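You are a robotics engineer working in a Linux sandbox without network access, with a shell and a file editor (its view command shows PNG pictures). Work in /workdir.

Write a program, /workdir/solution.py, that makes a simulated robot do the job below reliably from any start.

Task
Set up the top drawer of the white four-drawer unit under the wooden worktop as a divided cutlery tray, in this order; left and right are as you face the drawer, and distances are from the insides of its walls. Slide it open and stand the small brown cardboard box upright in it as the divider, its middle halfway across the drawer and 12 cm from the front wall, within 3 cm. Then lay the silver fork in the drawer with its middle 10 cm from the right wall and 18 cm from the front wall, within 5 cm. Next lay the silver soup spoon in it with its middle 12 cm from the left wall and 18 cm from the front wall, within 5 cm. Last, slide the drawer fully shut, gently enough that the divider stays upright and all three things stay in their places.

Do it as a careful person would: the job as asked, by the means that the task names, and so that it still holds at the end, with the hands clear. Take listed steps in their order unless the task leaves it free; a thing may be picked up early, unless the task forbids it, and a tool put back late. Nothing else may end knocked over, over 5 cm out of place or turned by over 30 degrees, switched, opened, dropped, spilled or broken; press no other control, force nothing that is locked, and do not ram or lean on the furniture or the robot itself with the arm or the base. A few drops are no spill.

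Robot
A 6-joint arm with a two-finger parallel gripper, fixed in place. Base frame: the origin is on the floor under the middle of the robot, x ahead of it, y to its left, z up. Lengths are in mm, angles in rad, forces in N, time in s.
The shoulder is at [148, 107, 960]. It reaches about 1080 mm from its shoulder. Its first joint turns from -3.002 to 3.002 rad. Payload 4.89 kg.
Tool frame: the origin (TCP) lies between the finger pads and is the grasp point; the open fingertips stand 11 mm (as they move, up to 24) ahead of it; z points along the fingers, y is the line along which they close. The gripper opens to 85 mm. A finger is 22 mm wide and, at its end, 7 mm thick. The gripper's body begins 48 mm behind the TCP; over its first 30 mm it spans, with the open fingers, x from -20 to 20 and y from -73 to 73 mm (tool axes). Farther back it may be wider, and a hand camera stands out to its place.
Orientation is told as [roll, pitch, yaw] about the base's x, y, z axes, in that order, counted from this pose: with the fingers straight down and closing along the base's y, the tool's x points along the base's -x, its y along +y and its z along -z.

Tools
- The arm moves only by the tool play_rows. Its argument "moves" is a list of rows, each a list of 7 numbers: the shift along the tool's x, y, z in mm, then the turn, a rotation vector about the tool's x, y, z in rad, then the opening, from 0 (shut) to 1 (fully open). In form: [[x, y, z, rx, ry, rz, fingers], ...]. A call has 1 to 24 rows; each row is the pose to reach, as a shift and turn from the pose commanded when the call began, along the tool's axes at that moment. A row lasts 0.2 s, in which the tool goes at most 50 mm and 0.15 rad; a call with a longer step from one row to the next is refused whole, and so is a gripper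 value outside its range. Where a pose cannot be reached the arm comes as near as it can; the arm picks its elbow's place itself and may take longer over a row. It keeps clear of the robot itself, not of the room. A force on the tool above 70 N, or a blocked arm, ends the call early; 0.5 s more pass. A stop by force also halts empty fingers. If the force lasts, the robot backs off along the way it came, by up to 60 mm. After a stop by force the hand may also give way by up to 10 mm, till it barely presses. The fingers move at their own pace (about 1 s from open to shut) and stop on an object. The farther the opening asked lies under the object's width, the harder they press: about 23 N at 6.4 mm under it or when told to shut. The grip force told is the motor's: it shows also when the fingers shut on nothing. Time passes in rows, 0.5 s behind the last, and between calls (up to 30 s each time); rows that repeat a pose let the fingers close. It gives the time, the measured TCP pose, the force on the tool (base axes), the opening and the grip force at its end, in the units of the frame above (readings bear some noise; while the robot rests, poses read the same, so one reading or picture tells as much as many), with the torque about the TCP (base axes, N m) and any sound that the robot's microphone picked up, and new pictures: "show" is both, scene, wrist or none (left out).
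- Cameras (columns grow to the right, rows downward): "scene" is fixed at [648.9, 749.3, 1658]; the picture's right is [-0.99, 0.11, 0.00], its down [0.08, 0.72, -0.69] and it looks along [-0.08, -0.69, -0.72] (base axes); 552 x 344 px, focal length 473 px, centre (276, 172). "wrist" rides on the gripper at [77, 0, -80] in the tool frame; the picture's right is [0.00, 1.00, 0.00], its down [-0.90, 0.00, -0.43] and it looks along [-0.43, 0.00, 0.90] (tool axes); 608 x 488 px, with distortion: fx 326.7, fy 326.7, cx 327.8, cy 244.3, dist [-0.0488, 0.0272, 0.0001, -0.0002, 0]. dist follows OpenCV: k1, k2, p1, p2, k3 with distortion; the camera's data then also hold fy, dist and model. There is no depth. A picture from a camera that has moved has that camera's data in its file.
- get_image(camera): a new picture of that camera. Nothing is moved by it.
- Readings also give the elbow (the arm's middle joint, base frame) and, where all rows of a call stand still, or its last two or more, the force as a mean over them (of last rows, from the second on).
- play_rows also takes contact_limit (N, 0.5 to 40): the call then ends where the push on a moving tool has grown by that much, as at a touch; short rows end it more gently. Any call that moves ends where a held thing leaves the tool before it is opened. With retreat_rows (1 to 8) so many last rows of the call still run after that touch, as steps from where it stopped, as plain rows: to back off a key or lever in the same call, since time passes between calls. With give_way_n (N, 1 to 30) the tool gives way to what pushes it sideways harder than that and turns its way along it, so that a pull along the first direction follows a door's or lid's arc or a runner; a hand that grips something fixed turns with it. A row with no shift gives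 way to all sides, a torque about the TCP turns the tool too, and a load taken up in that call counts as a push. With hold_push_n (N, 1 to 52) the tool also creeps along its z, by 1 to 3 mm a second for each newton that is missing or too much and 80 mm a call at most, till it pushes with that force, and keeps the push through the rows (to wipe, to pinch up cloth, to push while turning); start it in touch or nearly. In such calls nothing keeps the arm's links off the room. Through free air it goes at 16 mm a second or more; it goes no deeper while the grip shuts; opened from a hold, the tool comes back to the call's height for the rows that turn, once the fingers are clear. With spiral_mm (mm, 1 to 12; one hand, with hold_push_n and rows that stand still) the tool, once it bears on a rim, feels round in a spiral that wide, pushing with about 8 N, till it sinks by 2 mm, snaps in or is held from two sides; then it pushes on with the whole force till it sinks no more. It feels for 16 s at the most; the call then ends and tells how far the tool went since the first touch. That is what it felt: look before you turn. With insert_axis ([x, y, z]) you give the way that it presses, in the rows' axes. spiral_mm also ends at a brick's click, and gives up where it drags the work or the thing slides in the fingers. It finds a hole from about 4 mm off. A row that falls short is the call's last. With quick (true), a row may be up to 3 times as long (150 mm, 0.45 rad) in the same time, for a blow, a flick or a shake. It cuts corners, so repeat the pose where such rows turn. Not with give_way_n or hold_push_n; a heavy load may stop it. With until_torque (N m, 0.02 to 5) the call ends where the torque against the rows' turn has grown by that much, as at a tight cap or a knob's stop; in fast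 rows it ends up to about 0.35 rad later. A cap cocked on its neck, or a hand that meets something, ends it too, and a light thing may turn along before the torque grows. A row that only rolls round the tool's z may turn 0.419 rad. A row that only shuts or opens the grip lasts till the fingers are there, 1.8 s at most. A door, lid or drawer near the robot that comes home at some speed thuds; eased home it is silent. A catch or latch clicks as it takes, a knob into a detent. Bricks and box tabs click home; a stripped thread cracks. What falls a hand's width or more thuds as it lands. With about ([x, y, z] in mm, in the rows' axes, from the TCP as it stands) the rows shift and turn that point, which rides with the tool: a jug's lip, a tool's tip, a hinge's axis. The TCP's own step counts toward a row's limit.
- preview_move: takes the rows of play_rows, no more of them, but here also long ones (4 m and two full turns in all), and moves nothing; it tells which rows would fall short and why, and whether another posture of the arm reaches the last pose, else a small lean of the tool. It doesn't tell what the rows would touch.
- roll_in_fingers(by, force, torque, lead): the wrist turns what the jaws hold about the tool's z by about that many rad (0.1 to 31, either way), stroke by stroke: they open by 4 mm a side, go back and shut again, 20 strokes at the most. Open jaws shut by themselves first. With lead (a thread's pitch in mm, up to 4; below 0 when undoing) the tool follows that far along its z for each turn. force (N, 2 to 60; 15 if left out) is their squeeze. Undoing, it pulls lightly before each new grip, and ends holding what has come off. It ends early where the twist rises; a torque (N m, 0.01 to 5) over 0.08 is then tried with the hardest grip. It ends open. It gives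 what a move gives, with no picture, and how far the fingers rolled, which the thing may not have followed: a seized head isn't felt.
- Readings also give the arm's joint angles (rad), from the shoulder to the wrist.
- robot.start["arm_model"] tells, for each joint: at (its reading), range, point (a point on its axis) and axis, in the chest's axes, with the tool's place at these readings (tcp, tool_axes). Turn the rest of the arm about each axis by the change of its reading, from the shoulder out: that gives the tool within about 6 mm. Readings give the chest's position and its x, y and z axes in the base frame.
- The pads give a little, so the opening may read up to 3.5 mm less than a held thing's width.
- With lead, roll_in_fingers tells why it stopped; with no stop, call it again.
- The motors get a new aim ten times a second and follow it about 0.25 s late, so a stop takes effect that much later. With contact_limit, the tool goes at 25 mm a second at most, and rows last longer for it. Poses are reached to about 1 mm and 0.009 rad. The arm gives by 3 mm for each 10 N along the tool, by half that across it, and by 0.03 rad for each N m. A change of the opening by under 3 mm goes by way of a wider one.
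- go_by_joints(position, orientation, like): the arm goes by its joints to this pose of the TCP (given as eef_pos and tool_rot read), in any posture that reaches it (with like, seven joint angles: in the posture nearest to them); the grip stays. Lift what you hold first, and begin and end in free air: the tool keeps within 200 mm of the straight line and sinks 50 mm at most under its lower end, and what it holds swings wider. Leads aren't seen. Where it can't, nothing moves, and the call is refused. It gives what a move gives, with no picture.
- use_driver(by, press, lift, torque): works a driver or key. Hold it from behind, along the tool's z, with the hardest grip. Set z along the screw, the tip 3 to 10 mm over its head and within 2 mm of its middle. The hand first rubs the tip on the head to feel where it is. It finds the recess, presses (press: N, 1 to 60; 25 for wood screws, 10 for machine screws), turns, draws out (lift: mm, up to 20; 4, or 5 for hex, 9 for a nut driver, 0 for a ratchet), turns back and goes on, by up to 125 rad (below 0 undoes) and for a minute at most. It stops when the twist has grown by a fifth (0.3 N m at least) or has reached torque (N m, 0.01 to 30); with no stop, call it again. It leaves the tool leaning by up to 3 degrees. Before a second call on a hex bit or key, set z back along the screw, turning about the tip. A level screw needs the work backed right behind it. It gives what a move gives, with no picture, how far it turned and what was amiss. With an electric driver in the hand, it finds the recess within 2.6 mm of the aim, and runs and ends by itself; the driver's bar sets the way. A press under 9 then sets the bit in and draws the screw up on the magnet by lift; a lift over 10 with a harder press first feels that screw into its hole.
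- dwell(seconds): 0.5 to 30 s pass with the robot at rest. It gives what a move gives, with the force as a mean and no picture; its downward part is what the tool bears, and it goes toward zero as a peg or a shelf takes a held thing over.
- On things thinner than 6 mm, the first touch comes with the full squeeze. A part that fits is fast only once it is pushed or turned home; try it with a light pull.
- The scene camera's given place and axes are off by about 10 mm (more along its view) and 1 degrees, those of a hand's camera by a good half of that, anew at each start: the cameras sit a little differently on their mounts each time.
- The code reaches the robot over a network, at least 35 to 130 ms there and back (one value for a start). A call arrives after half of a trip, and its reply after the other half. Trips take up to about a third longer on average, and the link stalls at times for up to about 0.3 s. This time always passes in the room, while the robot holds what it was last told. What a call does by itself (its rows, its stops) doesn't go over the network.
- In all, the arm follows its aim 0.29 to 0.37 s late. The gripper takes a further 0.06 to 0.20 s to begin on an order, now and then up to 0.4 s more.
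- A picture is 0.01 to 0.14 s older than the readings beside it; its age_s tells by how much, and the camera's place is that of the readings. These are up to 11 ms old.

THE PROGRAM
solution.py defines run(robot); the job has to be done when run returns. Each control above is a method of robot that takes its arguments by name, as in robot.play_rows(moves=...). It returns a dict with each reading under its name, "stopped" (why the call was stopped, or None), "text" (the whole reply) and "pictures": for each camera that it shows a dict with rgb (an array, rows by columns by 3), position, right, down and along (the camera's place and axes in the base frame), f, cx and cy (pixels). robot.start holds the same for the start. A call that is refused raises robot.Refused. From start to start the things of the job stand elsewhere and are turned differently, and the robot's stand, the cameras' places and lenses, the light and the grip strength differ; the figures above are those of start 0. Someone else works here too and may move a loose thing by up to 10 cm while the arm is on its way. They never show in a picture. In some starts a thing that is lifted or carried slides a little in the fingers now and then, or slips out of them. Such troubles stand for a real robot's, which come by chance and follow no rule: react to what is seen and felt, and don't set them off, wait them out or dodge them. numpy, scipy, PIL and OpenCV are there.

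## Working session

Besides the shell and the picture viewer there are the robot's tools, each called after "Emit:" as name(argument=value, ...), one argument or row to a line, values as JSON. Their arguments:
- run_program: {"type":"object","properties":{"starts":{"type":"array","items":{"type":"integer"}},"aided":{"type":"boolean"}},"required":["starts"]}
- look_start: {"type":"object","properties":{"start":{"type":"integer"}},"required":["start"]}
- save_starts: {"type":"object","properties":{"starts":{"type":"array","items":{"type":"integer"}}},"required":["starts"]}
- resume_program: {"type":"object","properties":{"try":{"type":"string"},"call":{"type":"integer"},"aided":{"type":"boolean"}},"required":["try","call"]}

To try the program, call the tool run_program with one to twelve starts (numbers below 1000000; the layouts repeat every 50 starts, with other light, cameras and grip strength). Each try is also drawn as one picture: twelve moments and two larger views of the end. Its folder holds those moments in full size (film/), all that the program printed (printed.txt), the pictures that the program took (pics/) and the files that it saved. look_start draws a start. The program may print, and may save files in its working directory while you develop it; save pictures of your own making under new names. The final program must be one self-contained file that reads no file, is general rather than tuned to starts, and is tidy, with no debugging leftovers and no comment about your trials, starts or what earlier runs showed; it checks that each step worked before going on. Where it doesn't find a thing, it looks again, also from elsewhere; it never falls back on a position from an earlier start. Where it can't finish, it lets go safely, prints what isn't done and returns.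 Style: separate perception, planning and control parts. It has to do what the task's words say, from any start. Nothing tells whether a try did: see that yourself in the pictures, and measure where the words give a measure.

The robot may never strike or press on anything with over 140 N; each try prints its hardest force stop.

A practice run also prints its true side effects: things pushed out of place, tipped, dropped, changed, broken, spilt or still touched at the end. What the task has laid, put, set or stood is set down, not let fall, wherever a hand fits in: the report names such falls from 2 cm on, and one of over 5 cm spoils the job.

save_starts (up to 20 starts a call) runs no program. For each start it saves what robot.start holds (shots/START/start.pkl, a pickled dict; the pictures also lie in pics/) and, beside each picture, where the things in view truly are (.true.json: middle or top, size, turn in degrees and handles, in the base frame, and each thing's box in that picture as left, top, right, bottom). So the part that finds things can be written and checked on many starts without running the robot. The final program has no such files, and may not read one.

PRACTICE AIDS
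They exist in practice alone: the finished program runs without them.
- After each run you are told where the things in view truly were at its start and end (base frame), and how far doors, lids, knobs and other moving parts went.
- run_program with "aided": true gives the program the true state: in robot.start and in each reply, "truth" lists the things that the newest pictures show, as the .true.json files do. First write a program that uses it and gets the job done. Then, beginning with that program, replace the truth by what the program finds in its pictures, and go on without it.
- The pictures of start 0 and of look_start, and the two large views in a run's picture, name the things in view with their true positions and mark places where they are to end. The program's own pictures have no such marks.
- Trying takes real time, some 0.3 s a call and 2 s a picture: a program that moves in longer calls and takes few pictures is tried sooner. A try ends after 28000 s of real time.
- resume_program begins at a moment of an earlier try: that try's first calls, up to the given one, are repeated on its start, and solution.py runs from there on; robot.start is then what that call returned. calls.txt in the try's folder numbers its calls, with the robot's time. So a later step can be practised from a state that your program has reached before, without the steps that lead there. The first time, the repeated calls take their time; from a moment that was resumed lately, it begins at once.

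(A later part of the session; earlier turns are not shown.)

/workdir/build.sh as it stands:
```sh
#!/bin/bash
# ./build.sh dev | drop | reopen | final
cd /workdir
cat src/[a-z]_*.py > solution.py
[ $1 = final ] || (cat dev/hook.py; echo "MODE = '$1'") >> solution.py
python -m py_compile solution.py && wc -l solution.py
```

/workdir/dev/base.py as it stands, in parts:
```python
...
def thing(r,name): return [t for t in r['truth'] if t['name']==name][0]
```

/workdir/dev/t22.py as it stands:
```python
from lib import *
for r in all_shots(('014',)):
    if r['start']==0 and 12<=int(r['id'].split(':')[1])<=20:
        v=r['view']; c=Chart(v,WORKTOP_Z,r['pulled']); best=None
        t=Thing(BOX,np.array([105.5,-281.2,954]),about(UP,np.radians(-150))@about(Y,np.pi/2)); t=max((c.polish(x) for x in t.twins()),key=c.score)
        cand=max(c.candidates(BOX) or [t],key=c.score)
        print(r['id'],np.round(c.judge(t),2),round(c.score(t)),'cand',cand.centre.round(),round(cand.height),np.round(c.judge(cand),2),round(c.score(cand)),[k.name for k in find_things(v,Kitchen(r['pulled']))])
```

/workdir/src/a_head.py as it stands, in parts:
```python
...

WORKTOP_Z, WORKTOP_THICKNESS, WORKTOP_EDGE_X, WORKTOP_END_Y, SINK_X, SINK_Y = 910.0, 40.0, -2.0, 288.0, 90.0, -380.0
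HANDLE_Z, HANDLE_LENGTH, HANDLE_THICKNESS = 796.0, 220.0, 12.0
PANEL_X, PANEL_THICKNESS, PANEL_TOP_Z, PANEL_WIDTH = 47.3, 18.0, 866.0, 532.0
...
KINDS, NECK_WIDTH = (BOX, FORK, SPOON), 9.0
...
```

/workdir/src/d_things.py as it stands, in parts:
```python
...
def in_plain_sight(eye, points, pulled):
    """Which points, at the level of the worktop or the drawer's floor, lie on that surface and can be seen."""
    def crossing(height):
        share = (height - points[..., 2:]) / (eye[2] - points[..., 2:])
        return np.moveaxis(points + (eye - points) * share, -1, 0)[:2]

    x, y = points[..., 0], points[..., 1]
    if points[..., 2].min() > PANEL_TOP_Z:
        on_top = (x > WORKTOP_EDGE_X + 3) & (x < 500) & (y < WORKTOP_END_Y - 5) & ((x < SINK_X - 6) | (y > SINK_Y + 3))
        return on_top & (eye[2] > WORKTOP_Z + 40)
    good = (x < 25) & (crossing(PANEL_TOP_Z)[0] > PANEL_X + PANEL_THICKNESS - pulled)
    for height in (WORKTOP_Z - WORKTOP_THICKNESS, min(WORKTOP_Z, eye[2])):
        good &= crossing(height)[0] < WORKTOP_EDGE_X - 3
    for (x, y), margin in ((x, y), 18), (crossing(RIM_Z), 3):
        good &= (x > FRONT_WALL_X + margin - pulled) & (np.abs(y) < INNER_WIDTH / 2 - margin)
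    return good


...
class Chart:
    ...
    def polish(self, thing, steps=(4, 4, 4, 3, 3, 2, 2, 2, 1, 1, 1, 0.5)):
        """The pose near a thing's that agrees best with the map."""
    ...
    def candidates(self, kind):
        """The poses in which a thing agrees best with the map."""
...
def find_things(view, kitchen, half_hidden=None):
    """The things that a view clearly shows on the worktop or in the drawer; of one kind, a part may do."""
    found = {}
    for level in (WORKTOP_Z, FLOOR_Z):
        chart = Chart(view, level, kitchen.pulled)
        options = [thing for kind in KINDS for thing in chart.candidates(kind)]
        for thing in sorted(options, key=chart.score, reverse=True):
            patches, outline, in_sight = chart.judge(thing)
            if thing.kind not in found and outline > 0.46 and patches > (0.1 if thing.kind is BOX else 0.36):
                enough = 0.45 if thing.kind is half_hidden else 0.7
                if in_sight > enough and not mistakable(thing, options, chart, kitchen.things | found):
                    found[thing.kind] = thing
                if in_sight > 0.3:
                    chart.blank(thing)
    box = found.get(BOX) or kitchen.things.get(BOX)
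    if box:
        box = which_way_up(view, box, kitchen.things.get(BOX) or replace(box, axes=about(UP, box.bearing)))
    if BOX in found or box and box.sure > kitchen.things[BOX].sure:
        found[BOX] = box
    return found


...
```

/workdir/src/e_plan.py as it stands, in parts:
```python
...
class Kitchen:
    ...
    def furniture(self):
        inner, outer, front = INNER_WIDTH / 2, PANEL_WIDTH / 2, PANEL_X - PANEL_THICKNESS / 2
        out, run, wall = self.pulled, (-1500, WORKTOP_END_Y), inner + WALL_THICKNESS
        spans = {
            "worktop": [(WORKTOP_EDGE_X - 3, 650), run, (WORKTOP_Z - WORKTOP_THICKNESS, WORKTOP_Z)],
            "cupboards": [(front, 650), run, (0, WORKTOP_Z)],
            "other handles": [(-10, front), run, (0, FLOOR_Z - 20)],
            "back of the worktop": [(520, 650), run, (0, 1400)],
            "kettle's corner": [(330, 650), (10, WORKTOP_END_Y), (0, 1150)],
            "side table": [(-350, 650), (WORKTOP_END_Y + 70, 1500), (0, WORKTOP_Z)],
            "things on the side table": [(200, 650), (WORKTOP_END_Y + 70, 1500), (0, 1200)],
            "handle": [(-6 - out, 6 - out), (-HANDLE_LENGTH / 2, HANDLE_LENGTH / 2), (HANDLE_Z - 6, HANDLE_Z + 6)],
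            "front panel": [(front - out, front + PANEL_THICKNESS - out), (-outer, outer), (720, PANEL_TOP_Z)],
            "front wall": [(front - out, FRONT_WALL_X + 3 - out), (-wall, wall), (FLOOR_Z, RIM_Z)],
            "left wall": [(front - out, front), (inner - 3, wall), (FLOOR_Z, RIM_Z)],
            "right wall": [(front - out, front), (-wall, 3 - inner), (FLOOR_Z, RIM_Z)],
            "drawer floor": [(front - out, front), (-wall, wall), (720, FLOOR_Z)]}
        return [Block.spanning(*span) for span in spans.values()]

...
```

View /workdir/view/a.png

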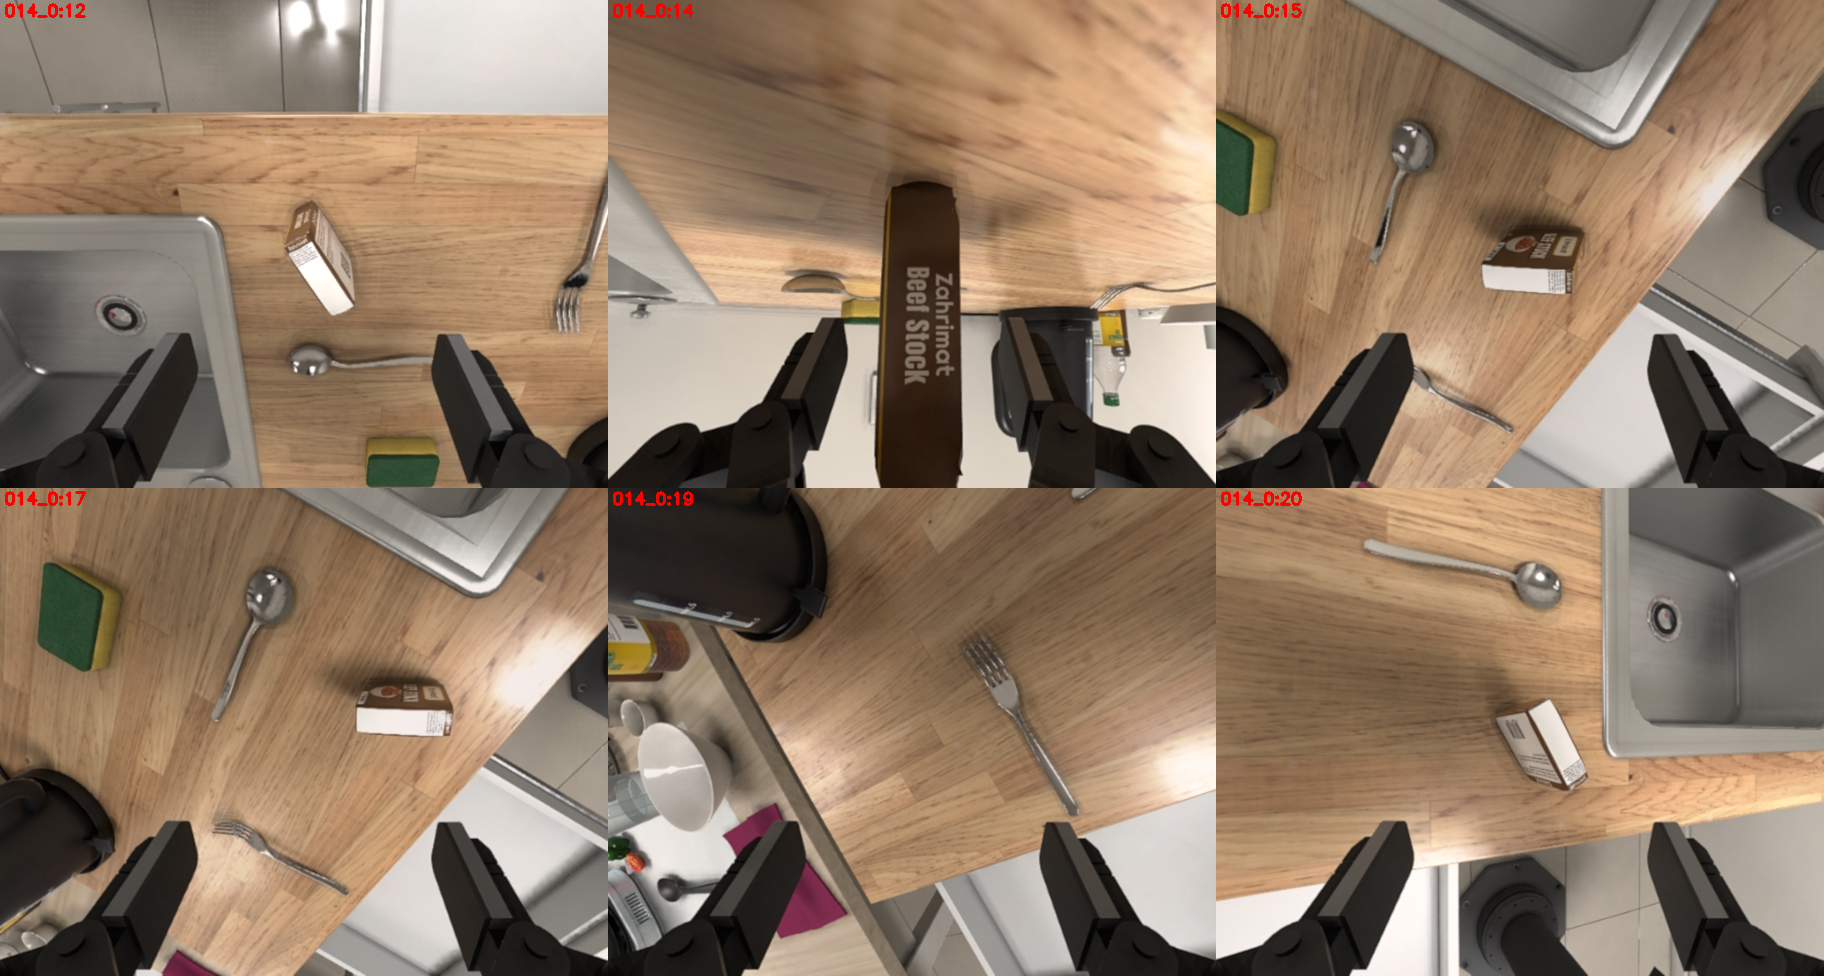

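```bash
cd /workdir && python - <<'E'
s=open('src/d_things.py').read()
s=s.replace('''        return on_top & (eye[2] > WORKTOP_Z + 40)
''','''        return on_top & ((x < KETTLE_X) | (y < KETTLE_Y)) & (eye[2] > WORKTOP_Z + 40)
''')
s=s.replace('''        options = [thing for kind in KINDS for thing in chart.candidates(kind)]
''','''        options = [thing for kind in KINDS for thing in chart.candidates(kind)]
        options += [chart.polish(thing) for thing in kitchen.things.values() if abs(thing.level - level) < 5]
''')
open('src/d_things.py','w').write(s)
s=open('src/a_head.py').read()
s=s.replace('''WORKTOP_Z, WORKTOP_THICKNESS, WORKTOP_EDGE_X, WORKTOP_END_Y, SINK_X, SINK_Y = 910.0, 40.0, -2.0, 288.0, 90.0, -380.0
''','''WORKTOP_Z, WORKTOP_THICKNESS, WORKTOP_EDGE_X, WORKTOP_END_Y = 910.0, 40.0, -2.0, 288.0
SINK_X, SINK_Y, KETTLE_X, KETTLE_Y = 90.0, -380.0, 330.0, 10.0
''')
open('src/a_head.py','w').write(s)
s=open('src/e_plan.py').read()
s=s.replace('[(330, 650), (10, WORKTOP_END_Y), (0, 1150)]','[(KETTLE_X, 650), (KETTLE_Y, WORKTOP_END_Y), (0, 1150)]')
open('src/e_plan.py','w').write(s)
E
cd dev; python t22.py | cut -c1-150; cd ..; ./build.sh drop
```

```text
014_0:12 [0.67 0.72 1.  ] 8345 cand [ 108. -281.  954.] 88 [0.67 0.72 1.  ] 8344 ['box', 'spoon', 'fork']
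014_0:13 [0.88 0.68 1.  ] 23450 cand [ 110. -278.  954.] 88 [0.86 0.67 1.  ] 23152 ['box']
014_0:14 [0.75 0.42 1.  ] 70072 cand [ 339. -161.  922.] 24 [0.78 0.66 0.46] 25841 []
014_0:15 [0.61 0.61 1.  ] 7963 cand [ 109. -281.  954.] 88 [0.6  0.62 1.  ] 7973 ['box', 'spoon']
014_0:16 [0. 0. 0.] 0 cand [ 51. -35. 954.] 88 [-0.33  0.09  0.43] -1068 []
014_0:17 [0.6 0.6 1. ] 6051 cand [ 109. -282.  954.] 88 [0.6 0.6 1. ] 6053 ['box', 'spoon', 'fork']
014_0:18 [0.79 0.73 0.51] 7355 cand [ 109. -282.  954.] 88 [0.79 0.73 0.51] 7331 ['spoon', 'fork']
014_0:19 [0. 0. 0.] 0 cand [173. -32. 954.] 88 [0.08 0.22 1.  ] 1310 ['fork']
014_0:20 [0.86 0.67 1.  ] 9425 cand [ 108. -282.  954.] 88 [0.85 0.68 1.  ] 9443 ['box', 'spoon']
1573 solution.py
```

Emit:
run_program(
  starts=[7,16,14,1,20,23,24,25],
  aided=true,
)

```text
start 7: the program ran to its end; ended at 597 s after 217 calls; force stops 0; side effects: none; picture: runs/015_start7/film.png
truly, at the start (base frame, mm): top drawer middle [997.0, 41.0, 778.0], slid to 0.0 (shut 0.0, open 475.0); stock cube box middle [812.0, -158.0, 946.0], turned -90.0 degrees; fork middle [942.0, 21.0, 921.0], turned -76.0 degrees; soup spoon middle [1072.0, -230.0, 919.0], turned -5.0 degrees
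truly, at the end (base frame, mm): top drawer middle [997.0, 41.0, 778.0], slid to -0.0 (shut 0.0, open 475.0)
truly, parts that move: top drawer slides from 0 (shut) to 475 (open) mm: 0 at the start, 0 to 367.7 on the way, -0 at the end; kettle switch turns from 0 (shut) to 14 (open) degrees: 0 at the start, 0 to 0 on the way, 0 at the end; kettle lid turns from 0 (shut) to 82 (open) degrees: -0 at the start, -0 to -0 on the way, -0 at the end; second drawer slides from 0 (shut) to 475 (open) mm: 0 at the start, 0 to 0 on the way, 0 at the end; third drawer slides from 0 (shut) to 475 (open) mm: 0 at the start, 0 to 0 on the way, 0 at the end
The cutlery tray is set up and the drawer is shut.

start 16: the program ran to its end; ended at 986 s after 373 calls; force stops 0; side effects: none; picture: runs/015_start16/film.png
truly, at the start (base frame, mm): top drawer middle [734.0, -747.0, 778.0], slid to 0.0 (shut 0.0, open 475.0); stock cube box middle [566.0, -831.0, 946.0], turned -135.0 degrees; fork middle [583.0, -643.0, 921.0], turned -157.0 degrees; soup spoon middle [418.0, -811.0, 919.0], turned 119.0 degrees
truly, at the end (base frame, mm): top drawer middle [734.0, -747.0, 778.0], slid to 0.0 (shut 0.0, open 475.0)
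truly, parts that move: top drawer slides from 0 (shut) to 475 (open) mm: 0 at the start, 0 to 458.4 on the way, 0 at the end; kettle switch turns from 0 (shut) to 14 (open) degrees: 0 at the start, 0 to 0 on the way, 0 at the end; second drawer slides from 0 (shut) to 475 (open) mm: 0 at the start, 0 to 0 on the way, 0 at the end; third drawer slides from 0 (shut) to 475 (open) mm: 0 at the start, 0 to 0 on the way, 0 at the end; kettle lid turns from 0 (shut) to 82 (open) degrees: -0 at the start, -0 to -0 on the way, -0 at the end
The cutlery tray is set up and the drawer is shut.

start 14: the program ran to its end; ended at 608 s after 230 calls; force stops 0; side effects: none; picture: runs/015_start14/film.png
truly, at the start (base frame, mm): top drawer middle [641.0, 911.0, 778.0], slid to 0.0 (shut 0.0, open 475.0); stock cube box middle [675.0, 803.0, 946.0], turned -45.0 degrees; fork middle [548.0, 777.0, 921.0], turned 4.0 degrees; soup spoon middle [772.0, 704.0, 919.0], turned 2.0 degrees
truly, at the end (base frame, mm): top drawer middle [641.0, 911.0, 778.0], slid to 0.0 (shut 0.0, open 475.0)
truly, parts that move: top drawer slides from 0 (shut) to 475 (open) mm: 0 at the start, 0 to 371.4 on the way, 0 at the end; kettle switch turns from 0 (shut) to 14 (open) degrees: 0 at the start, 0 to 0 on the way, 0 at the end; kettle lid turns from 0 (shut) to 82 (open) degrees: -0 at the start, -0 to -0 on the way, -0 at the end; second drawer slides from 0 (shut) to 475 (open) mm: 0 at the start, 0 to 0 on the way, 0 at the end; third drawer slides from 0 (shut) to 475 (open) mm: 0 at the start, 0 to 0 on the way, 0 at the end
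The cutlery tray is set up and the drawer is shut.

start 1: the program ran to its end; ended at 336 s after 132 calls; force stops 0; side effects: none; picture: runs/015_start1/film.png
truly, at the start (base frame, mm): top drawer middle [946.0, -393.0, 778.0], slid to 0.0 (shut 0.0, open 475.0); stock cube box middle [714.0, -389.0, 946.0], turned -135.0 degrees; fork middle [752.0, -279.0, 921.0], turned 53.0 degrees; soup spoon middle [750.0, -455.0, 919.0], turned -124.0 degrees
truly, at the end (base frame, mm): top drawer middle [946.0, -393.0, 778.0], slid to -0.0 (shut 0.0, open 475.0)
truly, parts that move: top drawer slides from 0 (shut) to 475 (open) mm: 0 at the start, 0 to 369.1 on the way, -0 at the end; kettle switch turns from 0 (shut) to 14 (open) degrees: 0 at the start, 0 to 0 on the way, 0 at the end; second drawer slides from 0 (shut) to 475 (open) mm: 0 at the start, 0 to 0 on the way, 0 at the end; third drawer slides from 0 (shut) to 475 (open) mm: 0 at the start, 0 to 0 on the way, 0 at the end
The cutlery tray is set up and the drawer is shut.

start 20: the program ran to its end; ended at 544 s after 202 calls; force stops 0; side effects: none; picture: runs/015_start20/film.png
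truly, at the start (base frame, mm): top drawer middle [982.0, -570.0, 778.0], slid to 0.0 (shut 0.0, open 475.0); stock cube box middle [813.0, -645.0, 946.0], turned -135.0 degrees; fork middle [891.0, -524.0, 921.0], turned 137.0 degrees; soup spoon middle [657.0, -696.0, 919.0], turned -167.0 degrees
truly, at the end (base frame, mm): top drawer middle [982.0, -570.0, 778.0], slid to 0.0 (shut 0.0, open 475.0)
truly, parts that move: top drawer slides from 0 (shut) to 475 (open) mm: 0 at the start, 0 to 369.7 on the way, 0 at the end; kettle switch turns from 0 (shut) to 14 (open) degrees: 0 at the start, 0 to 0 on the way, 0 at the end; kettle lid turns from 0 (shut) to 82 (open) degrees: -0 at the start, -0 to -0 on the way, -0 at the end; second drawer slides from 0 (shut) to 475 (open) mm: 0 at the start, 0 to 0 on the way, 0 at the end; third drawer slides from 0 (shut) to 475 (open) mm: 0 at the start, 0 to 0 on the way, 0 at the end
The cutlery tray is set up and the drawer is shut.

start 23: the program ran to its end; ended at 448 s after 173 calls; force stops 0; side effects: none; picture: runs/015_start23/film.png
truly, at the start (base frame, mm): top drawer middle [875.0, -464.0, 778.0], slid to 0.0 (shut 0.0, open 475.0); stock cube box middle [645.0, -451.0, 946.0], turned -135.0 degrees; fork middle [770.0, -443.0, 921.0], turned -142.0 degrees; soup spoon middle [827.0, -611.0, 919.0], turned -117.0 degrees
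truly, at the end (base frame, mm): top drawer middle [875.0, -464.0, 778.0], slid to -0.0 (shut 0.0, open 475.0)
truly, parts that move: top drawer slides from 0 (shut) to 475 (open) mm: 0 at the start, 0 to 370 on the way, -0 at the end; kettle switch turns from 0 (shut) to 14 (open) degrees: 0 at the start, 0 to 0 on the way, 0 at the end; kettle lid turns from 0 (shut) to 82 (open) degrees: -0 at the start, -0 to -0 on the way, -0 at the end; second drawer slides from 0 (shut) to 475 (open) mm: 0 at the start, 0 to 0 on the way, 0 at the end; third drawer slides from 0 (shut) to 475 (open) mm: 0 at the start, 0 to 0 on the way, 0 at the end
The cutlery tray is set up and the drawer is shut.

start 24: the program ran to its end; ended at 417 s after 160 calls; force stops 0; side effects: none; picture: runs/015_start24/film.png
truly, at the start (base frame, mm): top drawer middle [390.0, -947.0, 778.0], slid to 0.0 (shut 0.0, open 475.0); stock cube box middle [231.0, -833.0, 946.0], turned 180.0 degrees; fork middle [347.0, -895.0, 921.0], turned 104.0 degrees; soup spoon middle [119.0, -942.0, 919.0], turned 2.0 degrees; tap spout middle [-260.0, -1172.0, 1182.0], turned to 0.0 degrees (shut 0.0, open 60.0)
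truly, at the end (base frame, mm): top drawer middle [390.0, -947.0, 778.0], slid to 0.0 (shut 0.0, open 475.0)
truly, parts that move: top drawer slides from 0 (shut) to 475 (open) mm: 0 at the start, 0 to 371.5 on the way, 0 at the end; tap spout turns from 0 (shut) to 60 (open) degrees: 0 at the start, 0 to 0 on the way, 0 at the end; kettle switch turns from 0 (shut) to 14 (open) degrees: 0 at the start, 0 to 0 on the way, 0 at the end; second drawer slides from 0 (shut) to 475 (open) mm: 0 at the start, 0 to 0 on the way, 0 at the end; third drawer slides from 0 (shut) to 475 (open) mm: 0 at the start, 0 to 0 on the way, 0 at the end
The cutlery tray is set up and the drawer is shut.

start 25: the program ran to its end; ended at 477 s after 196 calls; force stops 0; side effects: none; picture: runs/015_start25/film.png
truly, at the start (base frame, mm): top drawer middle [805.0, -464.0, 778.0], slid to 0.0 (shut 0.0, open 475.0); stock cube box middle [668.0, -409.0, 946.0], turned -135.0 degrees; fork middle [738.0, -447.0, 921.0], turned -125.0 degrees; soup spoon middle [612.0, -679.0, 919.0], turned 20.0 degrees
truly, at the end (base frame, mm): top drawer middle [805.0, -464.0, 778.0], slid to -0.0 (shut 0.0, open 475.0)
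truly, parts that move: top drawer slides from 0 (shut) to 475 (open) mm: 0 at the start, 0 to 368.4 on the way, -0 at the end; kettle switch turns from 0 (shut) to 14 (open) degrees: 0 at the start, 0 to 0 on the way, 0 at the end; kettle lid turns from 0 (shut) to 82 (open) degrees: -0 at the start, -0 to -0 on the way, -0 at the end; second drawer slides from 0 (shut) to 475 (open) mm: 0 at the start, 0 to 0 on the way, 0 at the end; third drawer slides from 0 (shut) to 475 (open) mm: 0 at the start, 0 to 0 on the way, 0 at the end
The cutlery tray is set up and the drawer is shut.
```

```bash
cd /workdir; python dev/sum.py 015; for s in 7 16 14 1 20 23 24 25; do echo -n "$s: "; grep "PRINT.*another" runs/015_start$s/log.txt | sed -E 's/.*The (\w)\w+ needs another go: /\1:/' | cut -c1-42 | tr '\n' '|'; echo; done
```

```text
015_1 [0.6,-1.1,0.0]0.07 sh29 cpu60 b0 D69 ! b0 f0 D5 ! f0 s0 D-36 ! s0 | b(0,-0,795,t0) f(-2,1,770,t0) s(1,0,769,t4) | e5
015_7 [1.5,-0.4,0.0]0.05 sh54 cpu140 b0 D59 ! b0 f20 D87 ! f0 s38 ! s38 s0 D-9 ! s0 ! s0 ! s10 | b(2,0,795,t0) f(-3,0,770,t0) s(8,0,769,t178) | e9 s@35:17mm,10d,t178/0
015_14 [0.6,-0.1,0.0]0.12 sh53 cpu125 b30r30 D8 ! b38 b49 ! b50r10 f20 D-37 ! f0 ! f0 s30s12 D31 ! s0 ! s10 ! s0 ! s0 | b(2,-1,795,t0) f(2,-0,770,t0) s(1,1,769,t17) | e6 s@35:10mm,2d,t12/0 s@43:10mm,3d,t12/0
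015_16 [0.2,-0.0,0.0]-0.04 sh124 cpu255 b22r20 D82 ! b10r10 f0 D19 ! SHIFT ! f0 s10 D45 ! s38s12 ! s30s12 ! s10 ! s10 ! s38 ! s20 ! s20 | b(-1,-0,795,t0) f(2,-0,761,t175) s(8,-1,769,t13) | e6 f@21:36mm,2d,t159/0 f@34:35mm,3d,t159/0 f@38:14mm,0d,t175/0 f@42:11mm,1d,t175/0 f@47:11mm,2d,t175/0 s@50:48mm,18d,t41/0 f@51:13mm,2d,t175/0 f@54:11mm,2d,t175/0 f@59:10mm,1d,t175/0 s@63:48mm,10d,t41/0 f@64:11mm,2d,t175/0 f@66:10mm,0d,t175/0 s@70:117mm,134d,t38/0 f@72:13mm,1d,t175/0 f@75:10mm,2d,t175/0 f@76:11mm,2d,t175/0 f@79:14mm,1d,t175/0 f@80:10mm,0d,t175/0 f@81:11mm,1d,t175/0 s@84:49mm,22d,t38/0 f@85:11mm,2d,t175/0 f@88:11mm,1d,t175/0 f@93:14mm,2d,t175/0 s@96:44mm,24d,t38/0 f@97:14mm,1d,t175/0 f@100:16mm,2d,t175/0 f@104:12mm,1d,t175/0 f@105:11mm,1d,t175/0 s@109:42mm,8d,t38/0 f@110:11mm,2d,t175/0 f@113:13mm,1d,t175/0 f@114:10mm,0d,t175/0 s@118:43mm,12d,t38/0 f@120:14mm,0d,t175/0 f@122:11mm,0d,t175/0
015_20 [1.4,0.6,0.0]0.1 sh41 cpu91 b30r30 D58 ! b38 ! b38 b49 ! b50r10 f30 D86 ! f20 ! f0 ! f10 s30 ! s20s12 D-36 ! s0 | b(-1,-0,795,t0) f(1,-0,770,t0) s(0,1,769,t13) | e5
015_23 [0.8,-1.0,0.0]0.09 sh46 cpu104 b0 D29 ! b0 f0 D-37 ! f0 ! f10 s30s48 D67 ! s0 | b(-1,-0,795,t0) f(3,0,761,t175) s(-5,-1,769,t4) | e8 f@24:11mm,0d,t175/0 f@28:11mm,1d,t175/0 f@29:20mm,0d,t175/0 f@33:11mm,1d,t175/0 f@34:10mm,0d,t175/0 f@38:15mm,1d,t175/0 f@41:12mm,0d,t175/0 f@44:12mm,2d,t175/0
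015_24 [0.2,-1.5,0.0]0.05 sh37 cpu80 b0 D39 ! b0 f20 D5 ! f0 ! f10 s20s48 D39 ! s30s12 ! s10 | b(-0,-1,795,t0) f(4,-0,770,t0) s(3,-2,769,t17) | e5 f@34:10mm,1d,t0/0
015_25 [0.2,0.1,0.0]0.15 sh42 cpu84 b0 D53 ! b0 ! b0 f0 D52 ! f0 ! f0 ! f0 ! f10 s10 D-19 ! s0 | b(2,-0,795,t0) f(3,0,770,t0) s(0,1,769,t17) | e6
7: b:dropped.|f:dropped.|s:it is no longer where it was.|s:dropped.|s:it is no longer where it was.|s:it is no longer where it was.|
16: b:dropped.|f:dropped.|f:there was no way to take hold of it.|s:dropped.|s:it is no longer where it was.|s:it isn't properly in the fingers.|s:it is no longer where it was.|s:it is no longer where it was.|s:it is no longer where it was.|s:it is no longer where it was.|
14: b:dropped.|b:it is no longer where it was.|f:dropped.|f:it isn't properly in the fingers.|s:dropped.|s:it is no longer where it was.|s:it isn't properly in the fingers.|s:a move was cut short (stopped in row 8: |
1: b:dropped.|f:dropped.|s:dropped.|
20: b:dropped.|b:it is no longer where it was.|b:it is no longer where it was.|f:dropped.|f:it isn't properly in the fingers.|f:it is no longer where it was.|s:a move was cut short (stopped in row 5: |s:dropped.|
23: b:dropped.|f:dropped.|f:it is no longer where it was.|s:dropped.|
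24: b:dropped.|f:dropped.|f:it is no longer where it was.|s:dropped.|s:a move was cut short (stopped in row 13:|
25: b:dropped.|b:it came to rest too high.|f:dropped.|f:it isn't properly in the fingers.|f:it isn't properly in the fingers.|f:it is no longer where it was.|s:dropped.|
```

```bash
cd /workdir && cat > dev/lk.sh <<'E'
#!/bin/bash
# lk.sh dir pattern before after : compact log round a pattern
grep -B$3 -A$4 -- "$2" /workdir/runs/$1/log.txt | grep -v "travel\|let_go\|SEEN\|ERR" | sed -E "s/put_away>have_a_go>(move>)?//; s/take>take/take/; s/set_down>set_down/set/; s/find>search>shots_from//; s/ ff [0-9.]*//; s/[][(),']//g; s/stopped in row/STOP/; s/: the force on the tool.*/ F/; s/\.[0-9]( |$)/\1/g" | cut -c1-140
E
chmod +x dev/lk.sh; dev/lk.sh 015_start25 "fork needs another go: it isn" 14 0;  echo; dev/lk.sh 015_start20 "fork needs another go: it isn" 12 8; echo;  dev/lk.sh 015_start14 "fork needs another go: it isn" 12 8
```

```text
90 shot 22 wrist  stock -179 -0 795 0 0 fork 58 -80 921 -44 0 soup  259 -288 919 65 0
  PLAN fork lean0 roll0 skew0 w43 pick 59 -77 934 wary True
92 235 take 1 3 pos 59 -78 1033 F 0 0 -0 w 43  
93 shot 23 wrist take stock -179 -0 795 0 0 fork 58 -80 921 -44 0 soup  259 -288 919 65 0
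94 240 take 19 3 pos 60 -76 942 F -0 -0 0 w 43  
95 shot 24 wrist take stock -179 -0 795 0 0 fork 58 -80 921 -44 0 soup  259 -288 919 65 0
96 242 take 9 2 pos 59 -77 931 F 0 0 0 w 43 STOP 8 F
97 243 take 1  pos 59 -77 935 F 1 -0 0 w 43  
98 244 take 1  pos 59 -77 935 F 0 -0 0 w 7  
99 246 take 5  pos 59 -77 979 F 1 0 0 w 0  
  PRINT The fork needs another go: it isnt properly in the fingers.
--
  PLAN fork lean0 roll0 skew0 w43 pick 53 -69 934 wary True
107 265 take 1 3 pos 52 -69 1034 F -0 0 0 w 43  
108 shot 27 wrist take stock -179 -0 795 0 0 fork 52 -70 921 -44 0 soup  259 -288 919 65 0
109 270 take 19 3 pos 53 -69 942 F 0 0 0 w 43  
110 shot 28 wrist take stock -179 -0 795 0 0 fork 52 -70 921 -44 0 soup  259 -288 919 65 0
111 272 take 9 2 pos 53 -69 932 F 0 -0 0 w 43 STOP 8 F
112 273 take 1  pos 53 -70 935 F -0 0 0 w 43  
113 275 take 1  pos 53 -70 935 F -0 1 -0 w 7  
114 276 take 5  pos 53 -69 978 F -0 0 0 w 7  
  PLACE -121 -123 784 goal -121 -123 771 0 22
116 280 set 24 3 pos -121 -122 973 F -0 -0 -0 w 0 STOP 4: the held thing left the tool; the commanded pose is now the measured one 
  PRINT The fork needs another go: it isnt properly in the fingers.

100 289 take 1 3 pos 80 -54 1035 F 0 -0 -0 w 43  
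101 shot 22 wrist take stock -183 -0 795 0 0 fork 97 -51 921 -172 0 soup  102 -319 919 -122 0
102 294 take 19 3 pos 96 -51 944 F -0 -1 -0 w 43  
103 shot 23 wrist take stock -183 -0 795 0 0 fork 97 -51 921 -172 0 soup  102 -319 919 -122 0
104 296 take 9 2 pos 98 -52 934 F 1 -0 0 w 43 STOP 8 F
105 297 take 1  pos 98 -52 936 F -0 -1 0 w 43  
106 299 take 1  pos 98 -52 936 F -0 -0 0 w 8  
107 301 take 5  pos 90 -53 981 F 0 -0 0 w 8  
  PLACE -125 -123 786 goal -123 -123 771 180 22
109 309 set 24 3 pos -125 -122 865 F -0 -0 0 w 8  
110 311 set 14 3 pos -124 -123 831 F 0 -0 -0 w 0 STOP 9: the held thing left the tool; the commanded pose is now the measured one 
  PRINT The fork needs another go: it isnt properly in the fingers.
114 shot 24 wrist  stock -183 -0 795 0 0 fork -123 -122 770 -178 0 soup  102 -319 919 -122 0

  PLAN fork lean0 roll0 skew0 w43 pick -135 -91 784 wary True
91 257 take 1 3 pos -136 -91 883 F 0 -0 0 w 42  
92 shot 21 wrist take stock -183 -0 795 180 0 fork -137 -92 770 -173 0 soup  190 -238 919 -43 0
93 262 take 19 3 pos -135 -91 792 F -0 0 0 w 42  
94 shot 22 wrist take stock -183 -0 795 180 0 fork -137 -92 770 -173 0 soup  190 -238 919 -43 0
95 264 take 9 2 pos -136 -92 781 F 0 -0 0 w 42 STOP 7 F
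96 265 take 1  pos -135 -91 785 F -0 -0 -0 w 42  
97 266 take 1  pos -135 -91 784 F -0 0 -0 w 7  
98 271 take 20  pos -134 -92 978 F 0 -0 -0 w 7  
  PLACE -124 -123 784 goal -124 -123 771 180 22
100 278 set 24 3 pos -124 -123 859 F 0 0 -0 w 0 STOP 24: the held thing left the tool; the commanded pose is now the measured one 
  PRINT The fork needs another go: it isnt properly in the fingers.
104 shot 23 wrist  stock -183 -0 795 180 0 fork -96 -124 770 179 0 soup  190 -238 919 -43 0
```

```bash
cd /workdir && ./build.sh reopen
```

```text
1573 solution.py
```

Emit:
run_program(
  starts=[26,27,28,29,30,31,32,33,34,35,36,37],
  aided=true,
)

```text
start 26: the program ran to its end; ended at 261 s after 100 calls; force stops 0; side effects: none; picture: runs/016_start26/film.png
truly, at the start (base frame, mm): top drawer middle [591.0, -847.0, 778.0], slid to 0.0 (shut 0.0, open 475.0); stock cube box middle [391.0, -751.0, 946.0], turned 180.0 degrees; fork middle [533.0, -700.0, 921.0], turned -67.0 degrees; soup spoon middle [318.0, -901.0, 919.0], turned 139.0 degrees
truly, at the end (base frame, mm): top drawer middle [591.0, -478.0, 778.0], slid to 368.9 (shut 0.0, open 475.0); stock cube box middle [590.0, -421.0, 795.0], turned -90.0 degrees; top drawer inside top [591.0, -544.0, 760.0], turned 180.0 degrees; fork middle [467.0, -483.0, 770.0], turned -90.0 degrees; soup spoon middle [692.0, -483.0, 769.0], turned 90.0 degrees
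truly, parts that move: top drawer slides from 0 (shut) to 475 (open) mm: 0 at the start, 0 to 370.6 on the way, 368.9 at the end; kettle switch turns from 0 (shut) to 14 (open) degrees: 0 at the start, 0 to 0 on the way, 0 at the end; kettle lid turns from 0 (shut) to 82 (open) degrees: -0 at the start, -0 to -0 on the way, -0 at the end; second drawer slides from 0 (shut) to 475 (open) mm: 0 at the start, 0 to 0 on the way, 0 at the end; third drawer slides from 0 (shut) to 475 (open) mm: 0 at the start, 0 to 0 on the way, 0 at the end
The cutlery tray is set up and the drawer is shut.

start 27: the program ran to its end; ended at 359 s after 147 calls; force stops 0; side effects: none; picture: runs/016_start27/film.png
truly, at the start (base frame, mm): top drawer middle [897.0, -259.0, 778.0], slid to 0.0 (shut 0.0, open 475.0); stock cube box middle [730.0, -440.0, 946.0], turned -90.0 degrees; fork middle [851.0, -281.0, 921.0], turned -82.0 degrees; soup spoon middle [953.0, -484.0, 919.0], turned 45.0 degrees
truly, at the end (base frame, mm): top drawer middle [531.0, -259.0, 778.0], slid to 366.4 (shut 0.0, open 475.0); stock cube box middle [474.0, -260.0, 795.0], turned 180.0 degrees; top drawer inside top [597.0, -259.0, 760.0], turned -90.0 degrees; fork middle [533.0, -385.0, 770.0], turned 180.0 degrees; soup spoon middle [533.0, -159.0, 769.0], turned -177.0 degrees
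truly, parts that move: top drawer slides from 0 (shut) to 475 (open) mm: 0 at the start, 0 to 367.3 on the way, 366.4 at the end; kettle switch turns from 0 (shut) to 14 (open) degrees: 0 at the start, 0 to 0 on the way, 0 at the end; kettle lid turns from 0 (shut) to 82 (open) degrees: -0 at the start, -0 to -0 on the way, -0 at the end; second drawer slides from 0 (shut) to 475 (open) mm: 0 at the start, 0 to 0 on the way, 0 at the end; third drawer slides from 0 (shut) to 475 (open) mm: 0 at the start, 0 to 0 on the way, 0 at the end
The cutlery tray is set up and the drawer is shut.

start 28: the program crashed; ended at 88 s after 35 calls; force stops 0; side effects: none; picture: runs/016_start28/film.png
truly, at the start (base frame, mm): top drawer middle [997.0, 41.0, 778.0], slid to 0.0 (shut 0.0, open 475.0); stock cube box middle [864.0, -137.0, 946.0], turned -90.0 degrees; fork middle [972.0, 8.0, 921.0], turned 179.0 degrees; soup spoon middle [982.0, -220.0, 919.0], turned 122.0 degrees
truly, at the end (base frame, mm): top drawer middle [632.0, 41.0, 778.0], slid to 365.3 (shut 0.0, open 475.0); stock cube box middle [864.0, -137.0, 946.0], turned -90.0 degrees; top drawer inside top [698.0, 41.0, 760.0], turned -90.0 degrees; fork middle [972.0, 8.0, 921.0], turned 179.0 degrees; soup spoon middle [982.0, -220.0, 919.0], turned 122.0 degrees
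truly, parts that move: top drawer slides from 0 (shut) to 475 (open) mm: 0 at the start, 0 to 365.3 on the way, 365.3 at the end; kettle switch turns from 0 (shut) to 14 (open) degrees: 0 at the start, 0 to 0 on the way, 0 at the end; kettle lid turns from 0 (shut) to 82 (open) degrees: -0 at the start, -0 to -0 on the way, -0 at the end; second drawer slides from 0 (shut) to 475 (open) mm: 0 at the start, 0 to 0 on the way, 0 at the end; third drawer slides from 0 (shut) to 475 (open) mm: 0 at the start, 0 to 0 on the way, 0 at the end
Stopped: something is in the way of the drawer's grip. Not done: opening the drawer, standing the box in it, laying the fork in it, laying the spoon in it, shutting the drawer.
Traceback (most recent call last):
  File "solution.py", line 1568, in run
    job = _S['job']; job.open_drawer(); job.find(KINDS)
                     ~~~~~~~~~~~~~~~^^
  File "solution.py", line 1309, in open_drawer
    self.slide_drawer(WORKING_PULL)
    ~~~~~~~~~~~~~~~~~^^^^^^^^^^^^^^
  File "solution.py", line 1342, in slide_drawer
    self.stroke(pos, rot, width, pulled)
    ~~~~~~~~~~~^^^^^^^^^^^^^^^^^^^^^^^^^
  File "solution.py", line 1354, in stroke
    raise Trouble("something is in the way of the drawer's grip")
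<run_path>.Trouble: something is in the way of the drawer's grip

start 29: the program ran to its end; ended at 293 s after 114 calls; force stops 0; side effects: none; picture: runs/016_start29/film.png
truly, at the start (base frame, mm): top drawer middle [640.0, -797.0, 778.0], slid to 0.0 (shut 0.0, open 475.0); stock cube box middle [526.0, -621.0, 946.0], turned 180.0 degrees; fork middle [614.0, -646.0, 921.0], turned 86.0 degrees; soup spoon middle [405.0, -786.0, 919.0], turned -7.0 degrees
truly, at the end (base frame, mm): top drawer middle [641.0, -428.0, 778.0], slid to 369.4 (shut 0.0, open 475.0); stock cube box middle [640.0, -372.0, 795.0], turned -90.0 degrees; top drawer inside top [641.0, -494.0, 760.0], turned 180.0 degrees; fork middle [518.0, -431.0, 770.0], turned 90.0 degrees; soup spoon middle [743.0, -430.0, 769.0], turned 90.0 degrees
truly, parts that move: top drawer slides from 0 (shut) to 475 (open) mm: 0 at the start, 0 to 370.5 on the way, 369.4 at the end; kettle switch turns from 0 (shut) to 14 (open) degrees: 0 at the start, 0 to 0 on the way, 0 at the end; second drawer slides from 0 (shut) to 475 (open) mm: 0 at the start, 0 to 0 on the way, 0 at the end; third drawer slides from 0 (shut) to 475 (open) mm: 0 at the start, 0 to 0 on the way, 0 at the end
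The cutlery tray is set up and the drawer is shut.

start 30: the program ran to its end; ended at 409 s after 166 calls; force stops 0; side effects: none; picture: runs/016_start30/film.png
truly, at the start (base frame, mm): top drawer middle [1147.0, 241.0, 778.0], slid to 0.0 (shut 0.0, open 475.0); stock cube box middle [962.0, 36.0, 946.0], turned -90.0 degrees; fork middle [1058.0, 217.0, 921.0], turned -107.0 degrees; soup spoon middle [1070.0, -1.0, 919.0], turned 94.0 degrees
truly, at the end (base frame, mm): top drawer middle [778.0, 241.0, 778.0], slid to 368.9 (shut 0.0, open 475.0); stock cube box middle [722.0, 240.0, 795.0], turned 180.0 degrees; top drawer inside top [844.0, 241.0, 760.0], turned -90.0 degrees; fork middle [775.0, 117.0, 770.0], turned -180.0 degrees; soup spoon middle [779.0, 343.0, 769.0], turned 2.0 degrees
truly, parts that move: top drawer slides from 0 (shut) to 475 (open) mm: 0 at the start, 0 to 369.8 on the way, 368.9 at the end; kettle switch turns from 0 (shut) to 14 (open) degrees: 0 at the start, 0 to 0 on the way, 0 at the end; kettle lid turns from 0 (shut) to 82 (open) degrees: -0 at the start, -0 to -0 on the way, -0 at the end; second drawer slides from 0 (shut) to 475 (open) mm: 0 at the start, 0 to 0 on the way, 0 at the end; third drawer slides from 0 (shut) to 475 (open) mm: 0 at the start, 0 to 0 on the way, 0 at the end
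The cutlery tray is set up and the drawer is shut.

start 31: the program ran to its end; ended at 257 s after 99 calls; force stops 0; side effects: none; picture: runs/016_start31/film.png
truly, at the start (base frame, mm): top drawer middle [847.0, 691.0, 778.0], slid to 0.0 (shut 0.0, open 475.0); stock cube box middle [675.0, 558.0, 946.0], turned -90.0 degrees; fork middle [806.0, 682.0, 921.0], turned -72.0 degrees; soup spoon middle [932.0, 404.0, 919.0], turned 63.0 degrees
truly, at the end (base frame, mm): top drawer middle [477.0, 691.0, 778.0], slid to 369.9 (shut 0.0, open 475.0); stock cube box middle [420.0, 690.0, 795.0], turned 1.0 degrees; top drawer inside top [543.0, 691.0, 760.0], turned -90.0 degrees; fork middle [481.0, 567.0, 770.0], turned -180.0 degrees; soup spoon middle [478.0, 793.0, 769.0], turned 0.0 degrees
truly, parts that move: top drawer slides from 0 (shut) to 475 (open) mm: 0 at the start, 0 to 369.9 on the way, 369.9 at the end; kettle switch turns from 0 (shut) to 14 (open) degrees: 0 at the start, 0 to 0 on the way, 0 at the end; kettle lid turns from 0 (shut) to 82 (open) degrees: -0 at the start, -0 to -0 on the way, -0 at the end; second drawer slides from 0 (shut) to 475 (open) mm: 0 at the start, 0 to 0 on the way, 0 at the end; third drawer slides from 0 (shut) to 475 (open) mm: 0 at the start, 0 to 0 on the way, 0 at the end
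The cutlery tray is set up and the drawer is shut.

start 32: the program ran to its end; ended at 259 s after 94 calls; force stops 0; side effects: none; picture: runs/016_start32/film.png
truly, at the start (base frame, mm): top drawer middle [570.0, 911.0, 778.0], slid to 0.0 (shut 0.0, open 475.0); stock cube box middle [663.0, 747.0, 946.0], turned -45.0 degrees; fork middle [527.0, 817.0, 921.0], turned -137.0 degrees; soup spoon middle [744.0, 682.0, 919.0], turned 41.0 degrees
truly, at the end (base frame, mm): top drawer middle [309.0, 649.0, 778.0], slid to 369.6 (shut 0.0, open 475.0); stock cube box middle [269.0, 608.0, 795.0], turned 45.0 degrees; top drawer inside top [355.0, 696.0, 760.0], turned -45.0 degrees; fork middle [398.0, 564.0, 770.0], turned -135.0 degrees; soup spoon middle [236.0, 722.0, 769.0], turned 45.0 degrees
truly, parts that move: top drawer slides from 0 (shut) to 475 (open) mm: 0 at the start, 0 to 370.1 on the way, 369.6 at the end; kettle switch turns from 0 (shut) to 14 (open) degrees: 0 at the start, 0 to 0 on the way, 0 at the end; second drawer slides from 0 (shut) to 475 (open) mm: 0 at the start, 0 to 0 on the way, 0 at the end; third drawer slides from 0 (shut) to 475 (open) mm: 0 at the start, 0 to 0 on the way, 0 at the end
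The cutlery tray is set up and the drawer is shut.

start 33: the program ran to its end; ended at 390 s after 155 calls; force stops 0; side effects: none; picture: runs/016_start33/film.png
truly, at the start (base frame, mm): top drawer middle [1088.0, -181.0, 778.0], slid to 0.0 (shut 0.0, open 475.0); stock cube box middle [916.0, -165.0, 946.0], turned -135.0 degrees; fork middle [960.0, -87.0, 921.0], turned 144.0 degrees; soup spoon middle [897.0, -419.0, 919.0], turned -43.0 degrees
truly, at the end (base frame, mm): top drawer middle [826.0, 80.0, 778.0], slid to 369.3 (shut 0.0, open 475.0); stock cube box middle [785.0, 120.0, 795.0], turned -45.0 degrees; top drawer inside top [873.0, 33.0, 760.0], turned -135.0 degrees; fork middle [740.0, -8.0, 770.0], turned 134.0 degrees; soup spoon middle [899.0, 152.0, 769.0], turned -45.0 degrees
truly, parts that move: top drawer slides from 0 (shut) to 475 (open) mm: 0 at the start, 0 to 369.4 on the way, 369.3 at the end; kettle switch turns from 0 (shut) to 14 (open) degrees: 0 at the start, 0 to 0 on the way, 0 at the end; kettle lid turns from 0 (shut) to 82 (open) degrees: -0 at the start, -0 to -0 on the way, -0 at the end; second drawer slides from 0 (shut) to 475 (open) mm: 0 at the start, 0 to 0 on the way, 0 at the end; third drawer slides from 0 (shut) to 475 (open) mm: 0 at the start, 0 to 0 on the way, 0 at the end
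The cutlery tray is set up and the drawer is shut.

start 34: the program ran to its end; ended at 251 s after 95 calls; force stops 0; side effects: none; picture: runs/016_start34/film.png
truly, at the start (base frame, mm): top drawer middle [997.0, 241.0, 778.0], slid to 0.0 (shut 0.0, open 475.0); stock cube box middle [838.0, 30.0, 946.0], turned -90.0 degrees; fork middle [905.0, 179.0, 921.0], turned 42.0 degrees; soup spoon middle [981.0, -62.0, 919.0], turned 120.0 degrees
truly, at the end (base frame, mm): top drawer middle [629.0, 241.0, 778.0], slid to 367.8 (shut 0.0, open 475.0); stock cube box middle [569.0, 240.0, 795.0], turned 0.0 degrees; top drawer inside top [695.0, 241.0, 760.0], turned -90.0 degrees; fork middle [630.0, 116.0, 770.0], turned 0.0 degrees; soup spoon middle [633.0, 340.0, 769.0], turned 179.0 degrees
truly, parts that move: top drawer slides from 0 (shut) to 475 (open) mm: 0 at the start, 0 to 370.2 on the way, 367.8 at the end; kettle switch turns from 0 (shut) to 14 (open) degrees: 0 at the start, 0 to 0 on the way, 0 at the end; second drawer slides from 0 (shut) to 475 (open) mm: 0 at the start, 0 to 0 on the way, 0 at the end; third drawer slides from 0 (shut) to 475 (open) mm: 0 at the start, 0 to 0 on the way, 0 at the end
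The cutlery tray is set up and the drawer is shut.

start 35: the program ran to its end; ended at 290 s after 104 calls; force stops 0; side effects: none; picture: runs/016_start35/film.png
truly, at the start (base frame, mm): top drawer middle [640.0, -897.0, 778.0], slid to 0.0 (shut 0.0, open 475.0); stock cube box middle [592.0, -781.0, 946.0], turned 180.0 degrees; fork middle [606.0, -723.0, 921.0], turned -176.0 degrees; soup spoon middle [348.0, -961.0, 919.0], turned -158.0 degrees
truly, at the end (base frame, mm): top drawer middle [641.0, -529.0, 778.0], slid to 368.5 (shut 0.0, open 475.0); stock cube box middle [640.0, -473.0, 795.0], turned -90.0 degrees; top drawer inside top [641.0, -595.0, 760.0], turned 180.0 degrees; fork middle [516.0, -534.0, 770.0], turned -90.0 degrees; soup spoon middle [730.0, -537.0, 769.0], turned -113.0 degrees
truly, parts that move: top drawer slides from 0 (shut) to 475 (open) mm: 0 at the start, 0 to 370.1 on the way, 368.5 at the end; kettle switch turns from 0 (shut) to 14 (open) degrees: 0 at the start, 0 to 0 on the way, 0 at the end; kettle lid turns from 0 (shut) to 82 (open) degrees: -0 at the start, -0 to -0 on the way, -0 at the end; second drawer slides from 0 (shut) to 475 (open) mm: 0 at the start, 0 to 0 on the way, 0 at the end; third drawer slides from 0 (shut) to 475 (open) mm: 0 at the start, 0 to 0 on the way, 0 at the end
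The cutlery tray is set up and the drawer is shut.

start 36: the program ran to its end; ended at 311 s after 124 calls; force stops 0; side effects: none; picture: runs/016_start36/film.png
truly, at the start (base frame, mm): top drawer middle [1047.0, -9.0, 778.0], slid to 0.0 (shut 0.0, open 475.0); stock cube box middle [892.0, -69.0, 946.0], turned -90.0 degrees; fork middle [977.0, -53.0, 921.0], turned -101.0 degrees; soup spoon middle [879.0, -324.0, 920.0], turned -67.0 degrees
truly, at the end (base frame, mm): top drawer middle [680.0, -9.0, 778.0], slid to 366.8 (shut 0.0, open 475.0); stock cube box middle [622.0, -11.0, 795.0], turned -180.0 degrees; top drawer inside top [746.0, -9.0, 760.0], turned -90.0 degrees; fork middle [684.0, -135.0, 770.0], turned 179.0 degrees; soup spoon middle [682.0, 92.0, 769.0], turned 2.0 degrees
truly, parts that move: top drawer slides from 0 (shut) to 475 (open) mm: 0 at the start, 0 to 368.7 on the way, 366.8 at the end; kettle switch turns from 0 (shut) to 14 (open) degrees: 0 at the start, 0 to 0 on the way, 0 at the end; kettle lid turns from 0 (shut) to 82 (open) degrees: -0 at the start, -0 to -0 on the way, -0 at the end; second drawer slides from 0 (shut) to 475 (open) mm: 0 at the start, 0 to 0 on the way, 0 at the end; third drawer slides from 0 (shut) to 475 (open) mm: 0 at the start, 0 to 0 on the way, 0 at the end
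The cutlery tray is set up and the drawer is shut.

start 37: the program ran to its end; ended at 264 s after 97 calls; force stops 0; side effects: none; picture: runs/016_start37/film.png
truly, at the start (base frame, mm): top drawer middle [1017.0, -110.0, 778.0], slid to 0.0 (shut 0.0, open 475.0); stock cube box middle [768.0, -121.0, 946.0], turned -135.0 degrees; fork middle [891.0, -22.0, 921.0], turned -149.0 degrees; soup spoon middle [786.0, -329.0, 919.0], turned -88.0 degrees; tap spout middle [716.0, -729.0, 1182.0], turned to 0.0 degrees (shut 0.0, open 60.0)
truly, at the end (base frame, mm): top drawer middle [757.0, 150.0, 778.0], slid to 368.0 (shut 0.0, open 475.0); stock cube box middle [714.0, 188.0, 795.0], turned -45.0 degrees; top drawer inside top [803.0, 103.0, 760.0], turned -135.0 degrees; fork middle [672.0, 59.0, 770.0], turned 135.0 degrees; soup spoon middle [829.0, 220.0, 769.0], turned -45.0 degrees
truly, parts that move: top drawer slides from 0 (shut) to 475 (open) mm: 0 at the start, 0 to 369.2 on the way, 368 at the end; tap spout turns from 0 (shut) to 60 (open) degrees: 0 at the start, 0 to 0 on the way, 0 at the end; kettle switch turns from 0 (shut) to 14 (open) degrees: 0 at the start, 0 to 0 on the way, 0 at the end; second drawer slides from 0 (shut) to 475 (open) mm: 0 at the start, 0 to 0 on the way, 0 at the end; third drawer slides from 0 (shut) to 475 (open) mm: 0 at the start, 0 to 0 on the way, 0 at the end
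The cutlery tray is set up and the drawer is shut.
```

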